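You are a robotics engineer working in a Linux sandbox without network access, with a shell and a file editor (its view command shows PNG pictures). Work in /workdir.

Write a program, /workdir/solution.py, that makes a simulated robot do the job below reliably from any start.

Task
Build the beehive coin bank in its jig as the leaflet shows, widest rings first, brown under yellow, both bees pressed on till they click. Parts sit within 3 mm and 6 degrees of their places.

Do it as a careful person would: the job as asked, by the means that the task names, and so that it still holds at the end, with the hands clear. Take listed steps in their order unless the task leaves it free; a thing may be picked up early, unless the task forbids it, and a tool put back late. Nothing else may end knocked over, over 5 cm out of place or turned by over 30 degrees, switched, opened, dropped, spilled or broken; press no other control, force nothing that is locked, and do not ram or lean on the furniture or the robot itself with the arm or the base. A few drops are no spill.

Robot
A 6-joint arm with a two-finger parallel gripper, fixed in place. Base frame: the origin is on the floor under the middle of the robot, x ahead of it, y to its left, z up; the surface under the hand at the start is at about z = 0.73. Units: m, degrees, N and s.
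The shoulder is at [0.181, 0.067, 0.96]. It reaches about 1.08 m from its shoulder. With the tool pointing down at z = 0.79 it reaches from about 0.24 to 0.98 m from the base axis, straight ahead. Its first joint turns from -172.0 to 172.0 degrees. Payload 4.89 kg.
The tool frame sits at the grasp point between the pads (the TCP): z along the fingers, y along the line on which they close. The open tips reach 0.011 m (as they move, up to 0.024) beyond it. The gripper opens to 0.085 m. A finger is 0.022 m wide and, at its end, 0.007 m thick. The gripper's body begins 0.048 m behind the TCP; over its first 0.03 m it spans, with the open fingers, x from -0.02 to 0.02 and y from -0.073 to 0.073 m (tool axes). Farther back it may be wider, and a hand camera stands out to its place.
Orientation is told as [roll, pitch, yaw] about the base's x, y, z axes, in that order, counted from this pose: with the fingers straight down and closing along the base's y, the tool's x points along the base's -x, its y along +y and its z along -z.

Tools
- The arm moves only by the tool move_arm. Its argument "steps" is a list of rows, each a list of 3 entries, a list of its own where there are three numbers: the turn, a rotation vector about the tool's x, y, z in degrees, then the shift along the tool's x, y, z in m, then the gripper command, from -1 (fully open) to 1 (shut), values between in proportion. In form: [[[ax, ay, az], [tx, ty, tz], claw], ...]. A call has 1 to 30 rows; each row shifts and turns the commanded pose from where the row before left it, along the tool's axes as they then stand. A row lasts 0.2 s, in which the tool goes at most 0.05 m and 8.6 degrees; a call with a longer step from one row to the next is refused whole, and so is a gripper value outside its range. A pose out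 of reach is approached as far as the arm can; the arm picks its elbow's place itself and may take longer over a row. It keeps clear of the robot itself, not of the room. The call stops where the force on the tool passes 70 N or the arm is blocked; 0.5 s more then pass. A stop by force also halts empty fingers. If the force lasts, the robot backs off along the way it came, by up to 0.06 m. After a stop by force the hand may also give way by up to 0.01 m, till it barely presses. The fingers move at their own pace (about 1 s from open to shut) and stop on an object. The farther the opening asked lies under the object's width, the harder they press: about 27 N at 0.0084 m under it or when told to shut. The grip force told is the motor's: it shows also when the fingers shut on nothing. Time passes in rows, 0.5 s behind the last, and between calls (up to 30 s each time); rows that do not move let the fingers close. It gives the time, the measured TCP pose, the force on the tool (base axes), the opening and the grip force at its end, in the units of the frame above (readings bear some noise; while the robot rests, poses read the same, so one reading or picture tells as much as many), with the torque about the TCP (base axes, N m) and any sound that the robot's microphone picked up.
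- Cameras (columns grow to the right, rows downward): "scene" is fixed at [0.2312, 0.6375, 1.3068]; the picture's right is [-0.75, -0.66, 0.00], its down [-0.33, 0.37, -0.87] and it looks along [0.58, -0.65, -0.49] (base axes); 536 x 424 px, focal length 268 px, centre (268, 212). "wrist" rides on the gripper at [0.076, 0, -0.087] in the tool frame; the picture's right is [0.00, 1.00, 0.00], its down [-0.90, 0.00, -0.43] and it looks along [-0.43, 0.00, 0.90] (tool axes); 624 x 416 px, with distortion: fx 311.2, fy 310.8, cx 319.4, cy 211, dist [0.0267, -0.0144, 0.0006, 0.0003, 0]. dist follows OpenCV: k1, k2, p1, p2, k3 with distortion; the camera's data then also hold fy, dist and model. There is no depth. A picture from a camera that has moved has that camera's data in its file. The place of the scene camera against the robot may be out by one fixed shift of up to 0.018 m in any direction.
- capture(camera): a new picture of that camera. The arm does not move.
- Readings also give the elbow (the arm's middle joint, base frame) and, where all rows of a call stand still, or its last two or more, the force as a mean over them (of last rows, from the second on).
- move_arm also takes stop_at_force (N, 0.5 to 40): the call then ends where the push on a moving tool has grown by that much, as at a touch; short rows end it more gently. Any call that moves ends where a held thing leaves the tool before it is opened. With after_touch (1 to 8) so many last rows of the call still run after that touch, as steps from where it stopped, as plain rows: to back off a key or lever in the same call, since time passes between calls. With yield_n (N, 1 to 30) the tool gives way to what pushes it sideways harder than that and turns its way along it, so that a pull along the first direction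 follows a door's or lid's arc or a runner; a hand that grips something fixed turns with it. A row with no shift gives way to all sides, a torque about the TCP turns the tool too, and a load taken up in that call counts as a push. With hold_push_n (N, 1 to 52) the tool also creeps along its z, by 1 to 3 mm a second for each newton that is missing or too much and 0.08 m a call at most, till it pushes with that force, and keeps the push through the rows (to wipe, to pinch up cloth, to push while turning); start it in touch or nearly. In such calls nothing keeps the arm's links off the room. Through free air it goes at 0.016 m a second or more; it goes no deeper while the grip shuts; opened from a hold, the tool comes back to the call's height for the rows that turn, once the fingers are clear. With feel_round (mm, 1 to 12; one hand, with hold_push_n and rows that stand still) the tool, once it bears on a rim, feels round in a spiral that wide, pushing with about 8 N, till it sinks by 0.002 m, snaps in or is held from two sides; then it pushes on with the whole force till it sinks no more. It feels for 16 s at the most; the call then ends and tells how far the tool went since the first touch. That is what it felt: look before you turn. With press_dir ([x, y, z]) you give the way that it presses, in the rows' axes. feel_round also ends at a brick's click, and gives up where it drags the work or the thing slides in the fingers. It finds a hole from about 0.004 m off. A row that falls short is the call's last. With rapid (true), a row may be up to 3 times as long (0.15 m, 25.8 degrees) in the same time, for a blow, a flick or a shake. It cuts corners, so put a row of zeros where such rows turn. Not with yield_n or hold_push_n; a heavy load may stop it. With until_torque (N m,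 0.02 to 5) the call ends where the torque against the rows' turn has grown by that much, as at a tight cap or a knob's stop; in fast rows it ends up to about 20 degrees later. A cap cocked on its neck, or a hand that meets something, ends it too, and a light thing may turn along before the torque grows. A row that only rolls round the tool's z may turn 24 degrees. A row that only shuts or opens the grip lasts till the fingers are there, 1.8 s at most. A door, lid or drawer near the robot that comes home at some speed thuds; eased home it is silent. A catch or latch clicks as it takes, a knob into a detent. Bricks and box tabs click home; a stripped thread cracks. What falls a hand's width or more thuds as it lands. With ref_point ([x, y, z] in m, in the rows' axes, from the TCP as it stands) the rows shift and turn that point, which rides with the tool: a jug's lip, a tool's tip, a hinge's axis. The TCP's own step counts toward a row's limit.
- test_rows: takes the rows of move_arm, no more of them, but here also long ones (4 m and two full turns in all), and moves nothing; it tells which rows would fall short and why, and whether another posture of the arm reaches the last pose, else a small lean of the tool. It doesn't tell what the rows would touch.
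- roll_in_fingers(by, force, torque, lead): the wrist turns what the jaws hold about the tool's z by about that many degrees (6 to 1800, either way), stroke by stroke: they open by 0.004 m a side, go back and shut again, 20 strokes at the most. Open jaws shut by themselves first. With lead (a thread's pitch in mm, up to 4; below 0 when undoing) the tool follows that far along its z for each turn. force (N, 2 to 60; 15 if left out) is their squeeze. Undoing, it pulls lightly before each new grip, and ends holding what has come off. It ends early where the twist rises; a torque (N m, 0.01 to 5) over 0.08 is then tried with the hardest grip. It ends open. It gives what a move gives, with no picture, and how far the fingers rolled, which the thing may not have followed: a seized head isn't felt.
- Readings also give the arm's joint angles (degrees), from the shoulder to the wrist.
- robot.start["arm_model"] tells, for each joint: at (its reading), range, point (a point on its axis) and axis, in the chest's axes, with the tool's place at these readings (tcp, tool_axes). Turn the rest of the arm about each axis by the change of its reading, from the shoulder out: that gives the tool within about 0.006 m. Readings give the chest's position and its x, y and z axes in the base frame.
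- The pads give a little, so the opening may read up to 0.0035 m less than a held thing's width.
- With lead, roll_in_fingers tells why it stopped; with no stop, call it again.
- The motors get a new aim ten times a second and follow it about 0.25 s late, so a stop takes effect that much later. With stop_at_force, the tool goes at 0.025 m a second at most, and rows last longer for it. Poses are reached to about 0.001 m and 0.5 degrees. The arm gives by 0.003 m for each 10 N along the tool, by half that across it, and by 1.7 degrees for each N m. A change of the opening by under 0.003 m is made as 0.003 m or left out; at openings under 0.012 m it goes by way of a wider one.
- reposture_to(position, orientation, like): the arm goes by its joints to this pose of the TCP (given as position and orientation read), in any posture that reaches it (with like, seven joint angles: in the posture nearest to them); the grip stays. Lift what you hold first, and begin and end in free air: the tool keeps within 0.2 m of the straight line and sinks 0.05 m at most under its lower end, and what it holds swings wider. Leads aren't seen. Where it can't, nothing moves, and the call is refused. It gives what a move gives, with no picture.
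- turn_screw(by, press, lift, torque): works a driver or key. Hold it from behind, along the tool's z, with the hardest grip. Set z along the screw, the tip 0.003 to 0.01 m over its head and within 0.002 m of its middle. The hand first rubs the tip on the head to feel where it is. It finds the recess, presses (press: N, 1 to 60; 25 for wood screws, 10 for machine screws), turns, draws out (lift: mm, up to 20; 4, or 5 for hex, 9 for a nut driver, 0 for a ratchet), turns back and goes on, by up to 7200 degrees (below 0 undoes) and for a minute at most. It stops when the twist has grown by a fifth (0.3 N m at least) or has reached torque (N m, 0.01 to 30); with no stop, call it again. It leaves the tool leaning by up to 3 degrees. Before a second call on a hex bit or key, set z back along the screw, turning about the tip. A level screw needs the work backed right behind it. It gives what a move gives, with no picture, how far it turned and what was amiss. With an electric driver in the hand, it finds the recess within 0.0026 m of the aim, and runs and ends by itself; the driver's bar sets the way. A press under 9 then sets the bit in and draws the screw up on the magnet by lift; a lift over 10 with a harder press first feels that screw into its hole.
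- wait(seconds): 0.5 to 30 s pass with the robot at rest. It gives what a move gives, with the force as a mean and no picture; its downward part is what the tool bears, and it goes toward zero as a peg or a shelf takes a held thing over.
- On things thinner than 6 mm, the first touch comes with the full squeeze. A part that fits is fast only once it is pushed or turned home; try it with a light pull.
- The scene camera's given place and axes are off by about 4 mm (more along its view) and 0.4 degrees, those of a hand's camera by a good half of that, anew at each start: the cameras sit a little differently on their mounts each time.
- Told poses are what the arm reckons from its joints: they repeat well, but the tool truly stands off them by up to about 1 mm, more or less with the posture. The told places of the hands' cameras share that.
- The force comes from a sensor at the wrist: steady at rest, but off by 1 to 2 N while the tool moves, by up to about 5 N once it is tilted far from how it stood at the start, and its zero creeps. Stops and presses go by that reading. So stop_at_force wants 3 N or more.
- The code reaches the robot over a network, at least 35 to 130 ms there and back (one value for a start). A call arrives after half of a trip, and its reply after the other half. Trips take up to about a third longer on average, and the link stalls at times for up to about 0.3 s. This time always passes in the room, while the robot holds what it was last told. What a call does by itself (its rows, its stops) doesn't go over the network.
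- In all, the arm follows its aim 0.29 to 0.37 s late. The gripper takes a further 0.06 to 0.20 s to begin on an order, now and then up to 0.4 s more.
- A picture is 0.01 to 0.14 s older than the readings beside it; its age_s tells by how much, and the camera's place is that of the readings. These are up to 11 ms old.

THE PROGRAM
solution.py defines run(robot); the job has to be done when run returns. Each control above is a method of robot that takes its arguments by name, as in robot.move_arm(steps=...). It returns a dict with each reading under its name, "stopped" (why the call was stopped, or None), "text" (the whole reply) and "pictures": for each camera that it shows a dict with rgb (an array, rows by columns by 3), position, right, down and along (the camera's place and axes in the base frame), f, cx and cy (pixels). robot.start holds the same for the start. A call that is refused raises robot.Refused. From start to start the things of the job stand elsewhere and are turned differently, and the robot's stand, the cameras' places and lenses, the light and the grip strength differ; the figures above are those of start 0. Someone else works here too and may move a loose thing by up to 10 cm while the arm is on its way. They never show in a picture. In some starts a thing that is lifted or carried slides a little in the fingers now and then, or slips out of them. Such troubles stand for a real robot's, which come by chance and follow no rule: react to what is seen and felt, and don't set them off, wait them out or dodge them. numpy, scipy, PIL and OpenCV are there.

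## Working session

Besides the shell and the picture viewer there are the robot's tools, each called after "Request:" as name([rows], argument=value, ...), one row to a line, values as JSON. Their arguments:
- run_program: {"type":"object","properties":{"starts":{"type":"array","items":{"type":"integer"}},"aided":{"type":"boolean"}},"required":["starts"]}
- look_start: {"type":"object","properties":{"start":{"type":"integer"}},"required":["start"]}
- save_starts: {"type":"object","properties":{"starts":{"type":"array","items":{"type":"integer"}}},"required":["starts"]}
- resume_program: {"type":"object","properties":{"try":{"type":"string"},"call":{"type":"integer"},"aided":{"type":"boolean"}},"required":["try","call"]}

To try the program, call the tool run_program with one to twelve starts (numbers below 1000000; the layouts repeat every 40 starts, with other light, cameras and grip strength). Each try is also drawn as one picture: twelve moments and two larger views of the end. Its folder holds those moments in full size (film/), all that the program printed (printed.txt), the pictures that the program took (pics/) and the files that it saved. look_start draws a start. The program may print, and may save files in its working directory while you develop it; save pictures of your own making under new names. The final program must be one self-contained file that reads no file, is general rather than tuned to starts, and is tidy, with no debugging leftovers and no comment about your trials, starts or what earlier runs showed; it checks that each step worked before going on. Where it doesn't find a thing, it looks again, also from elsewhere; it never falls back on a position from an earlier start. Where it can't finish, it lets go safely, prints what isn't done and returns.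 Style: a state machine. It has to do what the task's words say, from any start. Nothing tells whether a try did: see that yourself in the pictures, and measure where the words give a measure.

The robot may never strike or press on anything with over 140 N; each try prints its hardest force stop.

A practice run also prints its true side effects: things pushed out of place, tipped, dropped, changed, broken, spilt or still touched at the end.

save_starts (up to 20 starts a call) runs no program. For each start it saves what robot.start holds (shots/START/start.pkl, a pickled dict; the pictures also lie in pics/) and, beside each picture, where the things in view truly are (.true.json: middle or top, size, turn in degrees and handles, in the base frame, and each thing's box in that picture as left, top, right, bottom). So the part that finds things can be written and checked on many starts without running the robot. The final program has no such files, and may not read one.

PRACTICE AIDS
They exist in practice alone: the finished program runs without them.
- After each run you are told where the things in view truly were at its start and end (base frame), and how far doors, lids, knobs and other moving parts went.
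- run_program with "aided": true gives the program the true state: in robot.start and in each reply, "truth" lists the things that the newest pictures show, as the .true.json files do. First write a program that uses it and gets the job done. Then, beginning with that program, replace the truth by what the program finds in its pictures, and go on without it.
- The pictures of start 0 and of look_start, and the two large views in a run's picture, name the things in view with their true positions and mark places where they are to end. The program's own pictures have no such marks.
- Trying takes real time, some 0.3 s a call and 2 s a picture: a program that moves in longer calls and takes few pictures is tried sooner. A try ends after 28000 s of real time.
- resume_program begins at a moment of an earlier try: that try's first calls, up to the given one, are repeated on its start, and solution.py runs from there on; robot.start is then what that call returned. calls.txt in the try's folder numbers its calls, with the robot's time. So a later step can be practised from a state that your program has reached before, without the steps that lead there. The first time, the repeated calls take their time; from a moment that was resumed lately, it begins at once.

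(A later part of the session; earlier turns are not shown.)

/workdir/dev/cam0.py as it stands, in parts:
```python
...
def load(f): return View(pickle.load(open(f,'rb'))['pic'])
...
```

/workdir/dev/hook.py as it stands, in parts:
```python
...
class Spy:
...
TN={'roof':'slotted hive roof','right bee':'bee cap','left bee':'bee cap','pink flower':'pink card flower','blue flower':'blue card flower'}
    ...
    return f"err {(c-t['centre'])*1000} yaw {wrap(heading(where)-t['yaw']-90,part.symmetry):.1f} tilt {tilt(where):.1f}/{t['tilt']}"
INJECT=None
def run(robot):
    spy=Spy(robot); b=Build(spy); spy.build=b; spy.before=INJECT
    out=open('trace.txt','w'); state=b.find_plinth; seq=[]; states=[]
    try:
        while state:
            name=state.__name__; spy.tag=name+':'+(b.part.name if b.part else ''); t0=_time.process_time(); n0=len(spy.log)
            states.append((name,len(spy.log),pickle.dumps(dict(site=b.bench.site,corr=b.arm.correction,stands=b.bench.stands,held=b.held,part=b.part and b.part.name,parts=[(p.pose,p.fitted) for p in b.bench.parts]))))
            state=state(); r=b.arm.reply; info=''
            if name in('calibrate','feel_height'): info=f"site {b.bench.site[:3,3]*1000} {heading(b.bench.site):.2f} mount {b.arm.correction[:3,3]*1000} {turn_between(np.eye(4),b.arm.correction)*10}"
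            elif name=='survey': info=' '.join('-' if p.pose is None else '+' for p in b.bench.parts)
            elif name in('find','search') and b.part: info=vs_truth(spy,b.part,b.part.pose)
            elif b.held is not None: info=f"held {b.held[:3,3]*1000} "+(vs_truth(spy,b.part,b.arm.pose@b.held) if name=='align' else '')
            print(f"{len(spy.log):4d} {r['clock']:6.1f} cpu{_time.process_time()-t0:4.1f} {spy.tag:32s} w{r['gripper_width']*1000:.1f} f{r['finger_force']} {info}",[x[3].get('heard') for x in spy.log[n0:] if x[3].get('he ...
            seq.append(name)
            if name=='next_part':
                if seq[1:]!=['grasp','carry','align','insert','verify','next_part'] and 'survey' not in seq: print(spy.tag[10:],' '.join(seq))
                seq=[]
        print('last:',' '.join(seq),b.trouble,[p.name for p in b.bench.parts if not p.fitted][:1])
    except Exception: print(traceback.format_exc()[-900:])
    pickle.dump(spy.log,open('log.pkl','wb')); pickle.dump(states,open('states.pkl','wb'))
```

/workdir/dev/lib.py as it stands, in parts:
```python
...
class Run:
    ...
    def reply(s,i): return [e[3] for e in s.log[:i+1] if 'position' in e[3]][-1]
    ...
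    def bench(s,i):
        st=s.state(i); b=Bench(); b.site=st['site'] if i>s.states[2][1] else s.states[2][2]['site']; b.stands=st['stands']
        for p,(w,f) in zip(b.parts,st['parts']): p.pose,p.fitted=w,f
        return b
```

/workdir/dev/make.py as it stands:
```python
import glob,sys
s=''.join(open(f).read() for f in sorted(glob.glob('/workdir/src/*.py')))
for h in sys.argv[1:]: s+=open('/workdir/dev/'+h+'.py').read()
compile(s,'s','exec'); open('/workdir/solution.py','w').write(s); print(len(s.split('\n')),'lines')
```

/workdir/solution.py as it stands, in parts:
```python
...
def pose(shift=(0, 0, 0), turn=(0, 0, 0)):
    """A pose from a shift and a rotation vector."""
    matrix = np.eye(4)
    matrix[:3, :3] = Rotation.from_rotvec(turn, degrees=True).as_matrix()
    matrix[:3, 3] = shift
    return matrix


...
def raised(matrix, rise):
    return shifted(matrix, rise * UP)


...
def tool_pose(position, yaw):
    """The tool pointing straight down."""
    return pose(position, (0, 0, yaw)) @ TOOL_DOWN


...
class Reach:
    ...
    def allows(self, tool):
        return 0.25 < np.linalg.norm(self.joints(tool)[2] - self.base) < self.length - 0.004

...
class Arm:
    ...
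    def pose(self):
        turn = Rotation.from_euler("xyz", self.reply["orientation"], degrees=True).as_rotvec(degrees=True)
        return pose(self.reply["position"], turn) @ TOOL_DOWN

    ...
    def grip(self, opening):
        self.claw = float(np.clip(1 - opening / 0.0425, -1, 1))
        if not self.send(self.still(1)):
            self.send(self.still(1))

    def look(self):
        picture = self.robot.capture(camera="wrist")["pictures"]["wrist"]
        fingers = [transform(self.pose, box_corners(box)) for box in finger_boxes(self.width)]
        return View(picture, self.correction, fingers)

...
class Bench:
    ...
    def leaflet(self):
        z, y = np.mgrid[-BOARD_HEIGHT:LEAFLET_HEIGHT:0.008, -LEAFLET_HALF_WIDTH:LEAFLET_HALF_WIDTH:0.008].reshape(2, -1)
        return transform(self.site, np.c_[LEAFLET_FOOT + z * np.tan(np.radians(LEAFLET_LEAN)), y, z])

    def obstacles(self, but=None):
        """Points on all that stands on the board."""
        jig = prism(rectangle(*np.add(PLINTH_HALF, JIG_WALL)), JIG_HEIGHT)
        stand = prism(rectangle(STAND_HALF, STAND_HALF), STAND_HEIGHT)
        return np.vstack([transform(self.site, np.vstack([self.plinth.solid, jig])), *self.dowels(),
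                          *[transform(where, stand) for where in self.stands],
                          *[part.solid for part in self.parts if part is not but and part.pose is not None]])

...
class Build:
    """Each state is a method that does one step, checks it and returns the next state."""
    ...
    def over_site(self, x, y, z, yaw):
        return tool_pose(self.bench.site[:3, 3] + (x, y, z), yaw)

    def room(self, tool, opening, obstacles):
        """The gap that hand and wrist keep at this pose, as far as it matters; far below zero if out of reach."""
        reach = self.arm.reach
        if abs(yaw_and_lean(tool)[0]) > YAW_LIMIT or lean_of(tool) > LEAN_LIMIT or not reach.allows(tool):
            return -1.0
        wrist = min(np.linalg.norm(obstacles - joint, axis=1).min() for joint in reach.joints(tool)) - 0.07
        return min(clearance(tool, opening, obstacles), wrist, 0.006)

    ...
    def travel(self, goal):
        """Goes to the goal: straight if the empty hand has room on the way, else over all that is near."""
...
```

```bash
cd /workdir && python3 dev/make.py && cp solution.py solution_v2_clean.py
cat > dev/resume.py <<'E'
import pickle,sys
d,(sn,pn)=sys.argv[1],sys.argv[2].split(':'); k=int(sys.argv[3]) if len(sys.argv)>3 else 0
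S=[(n,i,b) for n,i,b in pickle.load(open(d+'/states.pkl','rb')) if n==sn and (pickle.loads(b)['part'] or '').startswith(pn)]
n,i,b=S[k]; L=pickle.load(open(d+'/log.pkl','rb'))
claw=[e[2]['steps'][-1][2] for e in L[:i] if e[0]=='move_arm'][-1]
open('/workdir/dev/state.py','w').write(f"\nSTATE=({n!r},{b!r},{claw})\n"); print('call',i)
E
python3 - <<'E'
s=open('/workdir/dev/hook.py').read()
s=s.replace("INJECT=None\n","INJECT=None; STATE=None; AFTER=None\n")
s=s.replace("""    spy=Spy(robot); b=Build(spy);""","""    if 'position' not in robot.start: robot.start={**robot.wait(seconds=0.5),'arm_model':robot.start['arm_model']}
    spy=Spy(robot); b=Build(spy);""")
s=s.replace("""seq=[]; states=[]
""","""seq=[]; states=[]
    if STATE:
        st=pickle.loads(STATE[1]); b.bench.site,b.arm.correction,b.bench.stands,b.arm.claw=st['site'],st['corr'],st['stands'],STATE[2]
        for p,(w,f) in zip(b.bench.parts,st['parts']):
            p.pose,p.fitted,p.clicked=w,f,f
            if p.name==st['part']: b.part=p
        state=getattr(b,STATE[0])
""")
s=s.replace("""            seq.append(name)
""","""            seq.append(name)
            if AFTER: state=AFTER(spy,b,name,state)
""")
s=s.replace("print(spy.tag[10:],' '.join(seq))","print(spy.tag[10:],' '.join(x[:3] for x in seq))")
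s=s.replace("print('last:',' '.join(seq),","print('last:',' '.join(x[:3] for x in seq),")
open('/workdir/dev/hook.py','w').write(s)
E
cat > dev/drop.py <<'E'

# ---- injected drops
RNG=None; DROPS={}; SEED=0; WHEN=('carry',)
def INJECT(spy,name,kw):
    global RNG
    b=spy.build; st,_,pn=spy.tag.partition(':')
    if RNG is None: RNG=np.random.default_rng(SEED+int(b.arm.reply['joint angles'][0]*10)%1000)
    if name!='move_arm' or b.held is None or st not in WHEN or DROPS.get(pn,0)<=0 or b.way.rest is not None: return None
    rows=kw['steps']
    if st=='carry' and 'stop_at_force' in kw: return None
    DROPS[pn]-=1
    k=int(RNG.integers(0,len(rows))); claw=rows[0][2]; op=float(max(1-(b.grip.width+0.009)/0.0425,-1))
    r=spy._r.move_arm(steps=rows[:k]+[[a,t,op] for a,t,_ in rows[k:k+2]]+[[[0,0,0],[0,0,0],op]]*2)
    r=dict(spy._r.move_arm(steps=[[[0,0,0],[0,0,0],claw]])); r['stopped']='row 1: the held thing left the tool'
    b.part.tries=0; spy.dropped=True
    return r
E
cat > dev/x2.py <<'E'

DROPS={'right bee':1,'left bee':1,'pink flower':1,'blue flower':1}
def AFTER(spy,b,name,state):
    if name!='recover' or not getattr(spy,'dropped',0): return state
    spy.dropped=False; arm=b.arm; p=b.part; arm.grip(0.085); last=p.pose[:3,3]; spy.tag='far:'+p.name
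    for x,y,yaw in ((-0.05,0,0),(-0.03,0.1,90),(-0.03,-0.1,-90)):
        b.travel(b.over_site(x,y,0.27,yaw)); arm.look()
    L=[t for t in spy.truth if t['name']==TN.get(p.name,p.name)]
    seen=getattr(spy,'seen',[])+[q.pose[:3,3] for q in b.bench.parts if q.kind==p.kind and q is not p and q.pose is not None]
    L=[t for t in L if all(np.linalg.norm(np.array(t['centre'])[:2]-c[:2])>0.006 for c in seen)]
    print(p.name,last*1000,[(t['centre'],t['yaw'],t['tilt']) for t in L])
    p.pose=None; p.fitted=False
    if L:
        c=np.array(L[0]['centre']); spy.seen=getattr(spy,'seen',[])+[c]; spy.tag='near:'+p.name; arm.grip(0.044)
        for yaw in (90,0):
            g=tool_pose(c+[0,0,0.09],yaw)
            for k in range(12):
                if b.room(g,0.044,np.vstack([b.bench.obstacles(),b.bench.leaflet()]))<0.005 and arm.reach.allows(raised(g,0.01)): g=raised(g,0.01)
            b.travel(g); arm.look()
    k=b.bench.parts.index(p)
    if k==12: return None
    b.part=b.bench.parts[k+1]; return b.find
E
python3 dev/resume.py runs/017_start22 'find:right bee'; python3 dev/make.py hook state drop x2
```

```text
1295 lines
call 160
1386 lines
```

```bash
cd /workdir && wc -l src/*.py && cat src/10_head.py src/20_view.py
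```

```text
  167 src/10_head.py
   97 src/20_view.py
  130 src/30_shapes.py
  136 src/40_fit.py
  127 src/50_arm.py
  122 src/60_parts.py
  144 src/70_bench.py
  371 src/80_build.py
 1294 total
"""Builds the beehive coin bank on its plinth, in the order of the leaflet.

The wrist camera is first calibrated on the plinth. A state machine then takes each part through
find, grasp, carry, fit and verify, and goes back to find whenever a check fails.
Poses are 4 x 4 matrices in the base frame; lengths are in metres and angles in degrees.
"""
from copy import copy
from dataclasses import dataclass, field

import cv2
import numpy as np
from scipy.ndimage import gaussian_filter1d, uniform_filter1d
from scipy.optimize import least_squares
from scipy.spatial import cKDTree
from scipy.spatial.transform import Rotation

# The kit. A part's frame has its z along the dowels and its y from one dowel to the other.
TABLE_Z = 0.73
WORK_AREA_MIDDLE, WORK_AREA_HALF = (0.7, 0.0), (0.4, 0.6)
BOARD_HALF, BOARD_HEIGHT = (0.16, 0.35), 0.020
PLINTH_HALF, PLINTH_HEIGHT = (0.055, 0.085), 0.018
JIG_WALL, JIG_HEIGHT = 0.007, 0.010
DOWEL_Y, DOWEL_RADIUS, DOWEL_TOP = 0.022, 0.004, 0.139
HOLE_RADIUS = 0.00435
CARD = 0.012
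RING_RADII, RING_WALL, WINDOW_HALF_WIDTH = (0.0583, 0.0523, 0.0463, 0.0403), 0.0133, 0.01335
ROOF_RADIUS, SLOT_HALF = 0.0343, (0.0158, 0.0018)
BEE_RADIUS, BEE_HEIGHT, BEE_SOCKET = 0.009, 0.026, 0.011
FLOWER_RADIUS, FLOWER_LENGTH = 0.0155, 0.052
FLOWER_HOLE, FLOWER_HOLE_DEPTH = (-0.036, 0.068), 0.012
STAND_HALF, STAND_HEIGHT = 0.012, 0.012
LEAFLET_FOOT, LEAFLET_LEAN, LEAFLET_HALF_WIDTH, LEAFLET_HEIGHT = 0.168, 25, 0.24, 0.27

LOOK_BACK = 0.06        # the hand looks at a part from this far behind its grasp
YAW_LIMIT, LEAN_LIMIT = 128, 62
MOST_TRIES, MOST_SETBACKS = 20, 4

UP = np.array([0.0, 0.0, 1.0])
FLAT = (1, 1, 0, 0, 0, 1)       # the freedoms of a thing on a level floor
TOOL_DOWN = np.diag([-1.0, 1.0, -1.0, 1.0])


# ---------------------------------------------------------------- poses

def pose(shift=(0, 0, 0), turn=(0, 0, 0)):
    """A pose from a shift and a rotation vector."""
    matrix = np.eye(4)
    matrix[:3, :3] = Rotation.from_rotvec(turn, degrees=True).as_matrix()
    matrix[:3, 3] = shift
    return matrix


def spin(angle):
    return pose(turn=(0, 0, angle))


def placed(matrix, position):
    result = matrix.copy()
    result[:3, 3] = position
    return result


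def shifted(matrix, shift):
    return placed(matrix, matrix[:3, 3] + shift)


def raised(matrix, rise):
    return shifted(matrix, rise * UP)


def backed(tool, length):
    return tool @ pose(-length * UP)


def at_height(matrix, z):
    return raised(matrix, z - matrix[2, 3])


def inverse(matrix):
    return np.linalg.inv(matrix)


def transform(matrix, points):
    return np.asarray(points) @ matrix[:3, :3].T + matrix[:3, 3]


def nudged(matrix, step):
    """The pose shifted by step[:3] and turned about its own origin by step[3:], in base axes."""
    return placed(pose(turn=step[3:]) @ matrix, matrix[:3, 3] + step[:3])


def turn_between(a, b):
    return Rotation.from_matrix(a[:3, :3].T @ b[:3, :3]).as_rotvec(degrees=True)


def angle_between(a, b):
    return float(np.linalg.norm(turn_between(a, b)))


def distance(a, b):
    return float(np.linalg.norm(a[:3, 3] - b[:3, 3]))


def tilt(matrix):
    return float(np.degrees(np.arccos(np.clip(matrix[2, 2], -1, 1))))


def heading(matrix):
    return float(np.degrees(np.arctan2(-matrix[0, 1], matrix[1, 1])))


def wrap(angle, period=360):
    return (angle + period / 2) % period - period / 2


def unit(vectors):
    return vectors / (np.linalg.norm(vectors, axis=-1, keepdims=True) + 1e-12)


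def tool_pose(position, yaw):
    """The tool pointing straight down."""
    return pose(position, (0, 0, yaw)) @ TOOL_DOWN


def yaw_and_lean(tool):
    """The tool's yaw about the vertical, and the rotation vector by which it leans from straight down."""
    x, y, z, w = Rotation.from_matrix((tool @ TOOL_DOWN)[:3, :3]).as_quat()
    yaw = wrap(2 * np.degrees(np.arctan2(z, w)))
    return yaw, turn_between(spin(yaw), tool @ TOOL_DOWN)


def lean_of(tool):
    return tilt(tool @ TOOL_DOWN)


def levelled(matrix):
    return pose(matrix[:3, 3], (0, 0, heading(matrix)))


# ---------------------------------------------------------------- the shape of the hand

def tip_reach(opening):
    """How far the finger tips stand beyond the TCP."""
    return float(np.sqrt(0.05715 ** 2 - (opening / 2 - 0.0049) ** 2)) - 0.0329


def finger_boxes(opening):
    """Boxes (low corner, high corner) in the tool frame that cover both fingers and their links."""
    tip, gap = tip_reach(opening), opening / 2
    one = [((-0.011, gap, tip - 0.039), (0.011, gap + 0.008, tip)),
           ((-0.008, gap, tip - 0.039), (0.008, gap + 0.014, tip - 0.014)),
           ((-0.014, gap, tip - 0.052), (0.014, gap + 0.027, tip - 0.034)),
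           ((-0.019, gap - 0.002, tip - 0.075), (0.019, min(gap + 0.043, 0.073), tip - 0.048))]
    other = [((lo[0], -hi[1], lo[2]), (hi[0], -lo[1], hi[2])) for lo, hi in one]
    return np.array(one + other)


BODY_BOXES = np.array([((-0.020, -0.073, -0.090), (0.020, 0.073, -0.048)),
                       ((-0.036, -0.040, -0.150), (0.036, 0.040, -0.072)),
                       ((0.030, -0.024, -0.125), (0.098, 0.024, -0.074)),
                       ((-0.058, -0.022, -0.135), (-0.030, 0.022, -0.085)),
                       ((-0.045, -0.045, -0.300), (0.045, 0.045, -0.150))])


def box_corners(box):
    return np.array([(x, y, z) for x in box[:, 0] for y in box[:, 1] for z in box[:, 2]])


# ---------------------------------------------------------------- pictures

# Colours in the plane of log(R/G) and log(B/G): hue range, saturation range, least brightness.
COLOURS = {"green": ((-141, -106), (0.58, 9), 30),
           "yellow": ((-102, -68), (0.48, 9), 88),
           "amber": ((-104, -58), (0.46, 9), 40),
           "brown": ((-70, -8), (0.20, 0.80), 42),
           "orange": ((-68, -28), (0.58, 9), 55),
           "stem": ((-141, -100), (0.50, 9), 16),
           "pink": ((-18, 62), (0.12, 9), 62),
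           "blue": ((98, 164), (0.32, 9), 42)}


def ramp(value, middle, width):
    return np.clip((value - middle) / width + 0.5, 0, 1)


def sample(image, pixels):
    """Bilinear values of an image at an array of pixel positions."""
    flat = np.nan_to_num(pixels).reshape(-1, 2).astype(np.float32)
    padded = np.resize(flat, (-(-len(flat) // 512), 512, 2))
    values = cv2.remap(image, padded, None, cv2.INTER_LINEAR)
    return values.reshape(-1, *image.shape[2:])[:len(flat)].reshape(pixels.shape[:-1] + image.shape[2:])


def camera_pose(picture):
    axes = np.array([picture["right"], picture["down"], picture["along"]], float).T
    return pose(picture["position"], Rotation.from_matrix(axes).as_rotvec(degrees=True))


class View:
    """A picture with its camera. A wrist picture also knows what the fingers hide."""

    def __init__(self, picture, correction=np.eye(4), fingers=()):
        self.picture, self.fingers = picture, fingers
        self.image = np.asarray(picture["rgb"], np.float32)
        self.told = camera_pose(picture)
        self.camera = self.told @ correction
        self.focal = np.array([picture["f"], picture.get("fy", picture["f"])], float)
        self.centre = np.array([picture["cx"], picture["cy"]], float)
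        self.lens = np.array(picture.get("dist", np.zeros(5)), float)
        self.maps = {}
        self.clear = np.zeros(self.image.shape[:2], np.float32)
        self.clear[3:-3, 3:-3] = 1
        self.clear = self.without(fingers).clear

    @property
    def eye(self):
        return self.camera[:3, 3]

    def without(self, bodies):
        """The same view, in which no fit looks at the hulls of these sets of points."""
        view = copy(self)
        view.clear = self.clear.copy()
        for points in bodies:
            if ((points - self.eye) @ self.camera[:3, 2]).min() > 0.005:
                hull = cv2.convexHull(np.round(self.project(points)).astype(np.int32))
                cv2.fillConvexPoly(view.clear, hull, 0)
                cv2.polylines(view.clear, [hull], True, 0, 3)
        return view

    def project(self, points):
        local = (points - self.eye) @ self.camera[:3, :3]
        depth = np.maximum(local[..., 2], 1e-3)
        x, y = np.clip(local[..., 0] / depth, -1.6, 1.6), np.clip(local[..., 1] / depth, -1.3, 1.3)
        k1, k2, p1, p2, k3 = self.lens
        r2 = x * x + y * y
        gain = 1 + r2 * (k1 + r2 * (k2 + r2 * k3))
        bent = np.stack([x * gain + 2 * p1 * x * y + p2 * (r2 + 2 * x * x),
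                         y * gain + p1 * (r2 + 2 * y * y) + 2 * p2 * x * y], -1)
        return bent * self.focal + self.centre

    def pixels_per_metre(self, point):
        return self.focal[0] / max(np.linalg.norm(point - self.eye), 0.02)

    def colour(self, name, blur=0):
        """How much each pixel is of the named colour, from 0 to 1."""
        if (name, blur) not in self.maps:
            self.maps[name, blur] = (cv2.GaussianBlur(self.colour(name), (0, 0), blur) if blur
                                     else self.classify(name).astype(np.float32))
        return self.maps[name, blur]

    def classify(self, name):
        smooth = cv2.GaussianBlur(self.image, (0, 0), 0.7)
        logs = np.log(smooth + 3)
        a, b = logs[..., 0] - logs[..., 1], logs[..., 2] - logs[..., 1]
        brightness, saturation = smooth.max(2), np.hypot(a, b)
        if name == "black":
            return ramp(-brightness, -88, 40) * ramp(a, -0.18, 0.14) * ramp(-saturation, -0.6, 0.3)
        if name == "pale":
            return ramp(smooth.min(2), 70, 40) * ramp(a, -0.14, 0.12) * ramp(b, -0.45, 0.2)
        hues, saturations, least = COLOURS[name]
        hue = np.degrees(np.arctan2(b, a))
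        return (ramp(hue, hues[0], 8) * ramp(-hue, -hues[1], 8) * ramp(saturation, saturations[0], 0.12)
                * ramp(-saturation, -saturations[1], 0.12) * ramp(brightness, least, 0.45 * least))
```

```bash
cd /workdir && cat src/30_shapes.py src/40_fit.py
```

```text
# ---------------------------------------------------------------- what the parts look like

@dataclass
class Shape:
    """A part's looks and bulk in its own frame, whose origin is the middle of its underside."""
    colour: str
    height: float
    solid: np.ndarray                              # points on its surface
    marks: list                                    # (colour, points, normals, weight) on its surface
    rim: tuple = None                              # (points, outward normals) round its top face
    balls: list = field(default_factory=list)      # (centre, radius) of what hides its own marks
    rests: list = field(default_factory=list)      # the poses in which it rests on a floor at z = 0

    @property
    def middle(self):
        return self.height / 2 * UP


def circle(count):
    angles = np.arange(count) * 2 * np.pi / count
    return np.c_[np.cos(angles), np.sin(angles), np.zeros(count)]


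def round_rim(centre, radius, outward=1, count=12):
    return np.array([*centre, 0]) + radius * circle(count), outward * circle(count)


def straight_rim(corners, trim, outward=1):
    """Points along a polygon that is listed counter-clockwise, short of its corners."""
    corners = np.c_[corners, np.zeros(len(corners))]
    points, normals = [], []
    for start, end in zip(corners, np.roll(corners, -1, axis=0)):
        length, along = np.linalg.norm(end - start), unit(end - start)
        for step in np.linspace(trim, length - trim, int(length / 0.004)) if length > 3 * trim + 0.004 else []:
            points.append(start + step * along)
            normals.append(outward * np.cross(along, UP))
    return np.array(points), np.array(normals)


def rectangle(half_x, half_y):
    return np.array([(half_x, half_y), (-half_x, half_y), (-half_x, -half_y), (half_x, -half_y)])


def hexagon(radius):
    return radius * circle(6)[:, [1, 0]][::-1]


def joined(rims, z):
    return np.vstack([rim[0] for rim in rims]) + z * UP, np.vstack([rim[1] for rim in rims])


def upward(points):
    return np.tile(UP, (len(points), 1))


def column(centre, radius, low, high):
    heights = np.linspace(low, high, 2 + int((high - low) / 0.005))
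    return np.vstack([np.array([*centre, z]) + radius * circle(12) for z in heights])


def prism(corners, height):
    outline = straight_rim(corners, 0)[0]
    return np.vstack([outline + z * UP for z in (0, height / 2, height)]
                     + [outline[::2] * scale + height * UP for scale in np.arange(0.1, 1, 0.15)])


def slab(colour, corners, height, rim, inside, outside):
    """A flat piece, whose colour shows inside its rim and not outside."""
    marks = [(colour, inside, upward(inside), 1.0), (colour, outside, upward(outside), -1.0)]
    return Shape(colour, height, prism(corners, height), marks, rim, rests=[np.eye(4)])


def apothem(radius):
    return radius * np.cos(np.pi / 6)


def plate_shape(colour, radius, window):
    holes = [round_rim((0, side * DOWEL_Y), HOLE_RADIUS, -1) for side in (-1, 1)]
    rim = points, normals = joined([straight_rim(hexagon(radius), 0.005),
                                    straight_rim(rectangle(*window), 0.002, -1), *holes], CARD)
    return slab(colour, hexagon(radius), CARD, rim, (points - 0.0025 * normals)[::3], (points + 0.003 * normals)[1::3])


def plinth_shape():
    corners = rectangle(*PLINTH_HALF)
    holes = [round_rim((FLOWER_HOLE[0], side * FLOWER_HOLE[1]), HOLE_RADIUS, -1) for side in (-1, 1)]
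    points, normals = joined([straight_rim(corners, 0.009)], PLINTH_HEIGHT)
    margins = np.resize([0.004, 0.016, 0.010], len(points))[:, None] * normals
    return slab("green", corners, PLINTH_HEIGHT, joined([straight_rim(corners, 0.009), *holes], PLINTH_HEIGHT),
                (points - margins)[::2], (points + margins)[1::2])


def lying(height, lean):
    """A part on its side, its middle at this height and its top raised by this angle."""
    return [pose((0, 0, height), (0, 90 - lean, 0)) @ spin(roll) for roll in (0, 60, 120)]


def bee_shape():
    around, head, head_radius = circle(16), np.array([0, 0, BEE_HEIGHT - 0.008]), 0.008

    def bands(*heights):
        return np.vstack([BEE_RADIUS * around + z * UP for z in heights]), np.tile(around, (len(heights), 1))

    shoulder = (BEE_RADIUS - 0.001) * around + 0.014 * UP
    crown = unit(np.vstack([around + lift * UP for lift in (0, 0.6, 1.8)]))
    wings = np.array([(0, side * y, z) for side in (-1, 1) for y, z in ((0.009, 0.0245), (0.0115, 0.024), (0.012, 0.021))])
    marks = [("amber", *bands(0.001, 0.0068, 0.0125), 0.9), ("black", *bands(0.0039, 0.0097), 0.5),
             ("amber", shoulder, upward(shoulder), 0.4), ("black", head + head_radius * crown, crown, 0.5),
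             ("amber", head + head_radius * crown, crown, -0.8), ("pale", wings, np.zeros_like(wings), 0.12)]
    balls = [(head, head_radius - 0.0005), (0.007 * UP, 0.0065)]
    rests = [np.eye(4)] + [rest @ pose(-BEE_HEIGHT / 2 * UP) for rest in lying(BEE_RADIUS, 0)]
    return Shape("amber", BEE_HEIGHT, column((0, 0), BEE_RADIUS, 0, BEE_HEIGHT), marks, None, balls, rests)


def flower_shape(colour):
    petals, top = 0.0098 * circle(6)[:, [1, 0, 2]], FLOWER_LENGTH * UP
    normals = np.vstack([transform(spin(angle), unit(petals)) for angle in (-56, -28, 0, 28, 56)])
    points = np.tile(petals, (5, 1)) + 0.0063 * normals + top
    inside, outside = np.vstack([petals + top, (points - 0.002 * normals)[::2]]), (points + 0.003 * normals)[1::2]
    heart = 0.003 * circle(6) + top
    stem = np.linspace(0.002, 0.036, 9)[:, None] * UP
    marks = [(colour, inside, upward(inside), 0.8), (colour, outside, upward(outside), -0.8),
             ("amber", heart, upward(heart), 0.2), ("stem", stem, np.zeros_like(stem), 0.2)]
    balls = [(centre + top - CARD / 2 * UP, 0.0059) for centre in (*petals, 0 * UP)]
    solid = np.vstack([column((0, 0), FLOWER_RADIUS, FLOWER_LENGTH - CARD, FLOWER_LENGTH),
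                       column((0, 0), DOWEL_RADIUS, 0, FLOWER_LENGTH)])
    rests = [np.eye(4)] + [rest @ pose(-top / 2) for rest in lying(0.0105, 14)[:1]]
    return Shape(colour, FLOWER_LENGTH, solid, marks, (points, normals), balls, rests)


# ---------------------------------------------------------------- fitting shapes to pictures

def moved_points(poses, points):
    return np.swapaxes(poses[:, :3, :3] @ points.T, 1, 2) + poses[:, None, :3, 3]


def exposure(shape, eyes, points, normals):
    """How well each mark is turned to each eye and free of the part's own bulk, from 0 to 1."""
    rays = unit(eyes[:, None] - points)
    shown = np.where(normals.any(axis=1), ramp((rays * normals).sum(-1), 0.25, 0.3), 1.0)
    for centre, radius in shape.balls:
        along = (rays * (centre - points)).sum(-1)
        shown = shown * ((along < 0) | (((centre - points) ** 2).sum(-1) - along ** 2 > radius ** 2))
    return shown


def likeness(shape, poses, views, blur):
    """For each pose: how far the pictures agree with the shape (-1 to 1), and how much of it they show."""
    gain, seen = np.zeros(len(poses)), np.zeros(len(poses))
    for view in views:
        sigma = 2 ** round(np.log2(np.clip(blur * view.pixels_per_metre(poses[0, :3, 3]), 0.5, 8)))
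        eyes = ((view.eye - poses[:, :3, 3])[:, None] @ poses[:, :3, :3])[:, 0]
        for colour, points, normals, weight in shape.marks:
            pixels = view.project(moved_points(poses, points))
            shown = sample(view.clear, pixels) * exposure(shape, eyes, points, normals)
            found = sample(view.colour(colour, sigma), pixels)
            gain += weight * (shown * found).mean(1)
            seen += max(weight, 0) * shown.mean(1)
    return gain / (seen + 0.1), seen


def anneal(shape, start, views, spread, axes=np.eye(3), blur=0.004, rounds=12, count=120):
    """The likeliest pose near start. spread: shifts along and turns about these axes (0 holds one fixed)."""
    generator, spread = np.random.default_rng(0), np.array(spread, float)
    pivot, mean, scatter = transform(start, shape.middle), np.zeros(6), np.eye(6)
    for blur in np.geomspace(blur, 0.0005, rounds):
        draws = np.vstack([mean, mean + generator.standard_normal((count, 6)) @ np.linalg.cholesky(scatter).T])
        steps = draws * spread
        turns = Rotation.from_rotvec(steps[:, 3:] @ axes.T, degrees=True).as_matrix()
        poses = np.tile(start, (len(draws), 1, 1))
        poses[:, :3, :3] = turns @ start[:3, :3]
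        poses[:, :3, 3] = pivot + steps[:, :3] @ axes.T + turns @ (start[:3, 3] - pivot)
        scores = likeness(shape, poses, views, blur)[0]
        best = np.argsort(0.004 * (draws ** 2).sum(1) - scores)[:count // 7]
        offsets = draws[best] - mean
        mean = draws[best].mean(0)
        scatter = 0.25 * scatter + 0.75 * offsets.T @ offsets / len(best) + 1e-5 * np.eye(6)
    return poses[best[0]], float(scores[best[0]])


def guesses(shape, views, rests, centre, reach, count):
    """The best few distinct poses on a grid, among the places where the shape's colour shows."""
    size = float(np.linalg.norm(shape.solid[:, :2], axis=1).max())
    step = float(np.clip(size / 7, 0.003, 0.008))
    grid = np.stack(np.meshgrid(*[np.arange(-r, r + step, step) for r in reach], [0.0]), -1)[:, :, 0] + [*centre[:2], 0]
    window = np.ones((2 * int(size / step) + 1,) * 2, np.uint8)
    poses = []
    for rest in rests:
        spots = grid + transform(rest, shape.height * UP if tilt(rest) < 45 else shape.middle)[2] * UP
        coloured = np.zeros(grid.shape[:2], np.float32)
        for view in views:
            pixels = view.project(spots)
            coloured = np.maximum(coloured, sample(view.colour(shape.colour, 1), pixels) * sample(view.clear, pixels))
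        places = grid[cv2.dilate(coloured, window) > 0.4]
        yaws = np.arange(0, 360, 20) if tilt(rest) > 45 else np.arange(-90, 90, 12 if size > 0.02 else 45)
        for yaw in yaws:
            batch = np.tile(spin(yaw) @ rest, (len(places), 1, 1))
            batch[:, :3, 3] += places
            poses.append(batch)
    poses = np.vstack(poses)
    if not len(poses):
        return []
    scores = np.concatenate([likeness(shape, poses[i:i + 2000], views, 0.7 * step)[0]
                             for i in range(0, len(poses), 2000)])
    chosen = []
    while len(chosen) < count and scores.max() > 0.15:
        chosen.append(poses[scores.argmax()])
        near = np.linalg.norm(poses[:, :3, 3] - chosen[-1][:3, 3], axis=1) < size / 2
        alike = np.einsum("nij,ij->n", poses[:, :3, :3], chosen[-1][:3, :3]) > 2.4
        scores[near & alike] = -1
    return chosen


def find_edges(shape, where, view, reach):
    """Looks across the rim for the end of the shape's colour.

    Returns the rim points that show such an edge, its pixels and normals, and how many points are in view.
    """
    points, normals = transform(where, shape.rim[0]), shape.rim[1] @ where[:3, :3].T
    pixels = view.project(points)
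    along = unit(view.project(points + 1e-4 * np.cross(where[:3, 2], normals)) - pixels)
    across = along[:, ::-1] * [1, -1]
    across *= np.sign((across * (view.project(points + 1e-4 * normals) - pixels)).sum(1))[:, None]
    span = float(np.clip(reach * view.pixels_per_metre(where[:3, 3]), 2, 20))
    offsets = np.arange(-span - 4, span + 4.01, 0.5)
    line = pixels[:, None] + offsets[:, None] * across[:, None]
    profile = sum(sample(view.image, line + side * along[:, None]) for side in (-0.8, 0, 0.8)) / 3
    slope = np.linalg.norm(gaussian_filter1d(profile, 1.3, axis=1, order=1), axis=2)
    colour = uniform_filter1d(sample(view.colour(shape.colour), line), 4, axis=1)
    drop = np.roll(colour, 5, axis=1) * (1.15 - np.roll(colour, -5, axis=1))
    peaks = (slope >= np.roll(slope, 1, axis=1)) & (slope >= np.roll(slope, -1, axis=1)) & (abs(offsets) <= span)
    merit = peaks * (slope > 1.2) * np.sqrt(slope) * drop * np.exp(-0.5 * (offsets / span) ** 2)
    rows, index = np.arange(len(points)), np.clip(merit.argmax(1), 1, len(offsets) - 2)
    before, peak, after = (slope[rows, index + k] for k in (-1, 0, 1))
    offset = offsets[index] + 0.25 * (before - after) / np.minimum(before - 2 * peak + after, -1e-6)
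    edges = pixels + offset[:, None] * across
    in_view = sample(view.clear, pixels) > 0.99
    found = in_view & (merit[rows, index] > 0.45) & (sample(view.clear, edges) > 0.99)
    return shape.rim[0][found], edges[found], across[found], int(in_view.sum())


def misfit(where, view, edges):
    points, pixels, across, _ = edges
    return ((view.project(transform(where, points)) - pixels) * across).sum(1)


def polish(shape, start, views, free=(1, 1, 1, 1, 1, 1), reaches=(0.004, 0.002, 0.001)):
    """Fits the rim to the edges. Returns the pose, and the share and number of rim points that lie on one."""
    scale, where = np.array([0.001, 0.001, 0.001, 1, 1, 1]) * free, start
    for reach in reaches:
        edges = [find_edges(shape, where, view, reach) for view in views]

        def residuals(step):
            trial = nudged(where, step * scale)
            return np.concatenate([misfit(trial, view, e) for view, e in zip(views, edges)] + [0.1 * step])

        fit = least_squares(residuals, np.zeros(6), loss="cauchy", f_scale=max(0.4, 400 * reach), max_nfev=12)
        where = nudged(where, fit.x * scale)
    hits = int((abs(fit.fun[:-6]) < 0.9).sum())
    return where, hits / max(sum(e[3] for e in edges), 1), hits


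def best_polish(shape, starts, views):
    return max((polish(shape, start, views) for start in starts), key=lambda fit: fit[1] * fit[2])
```

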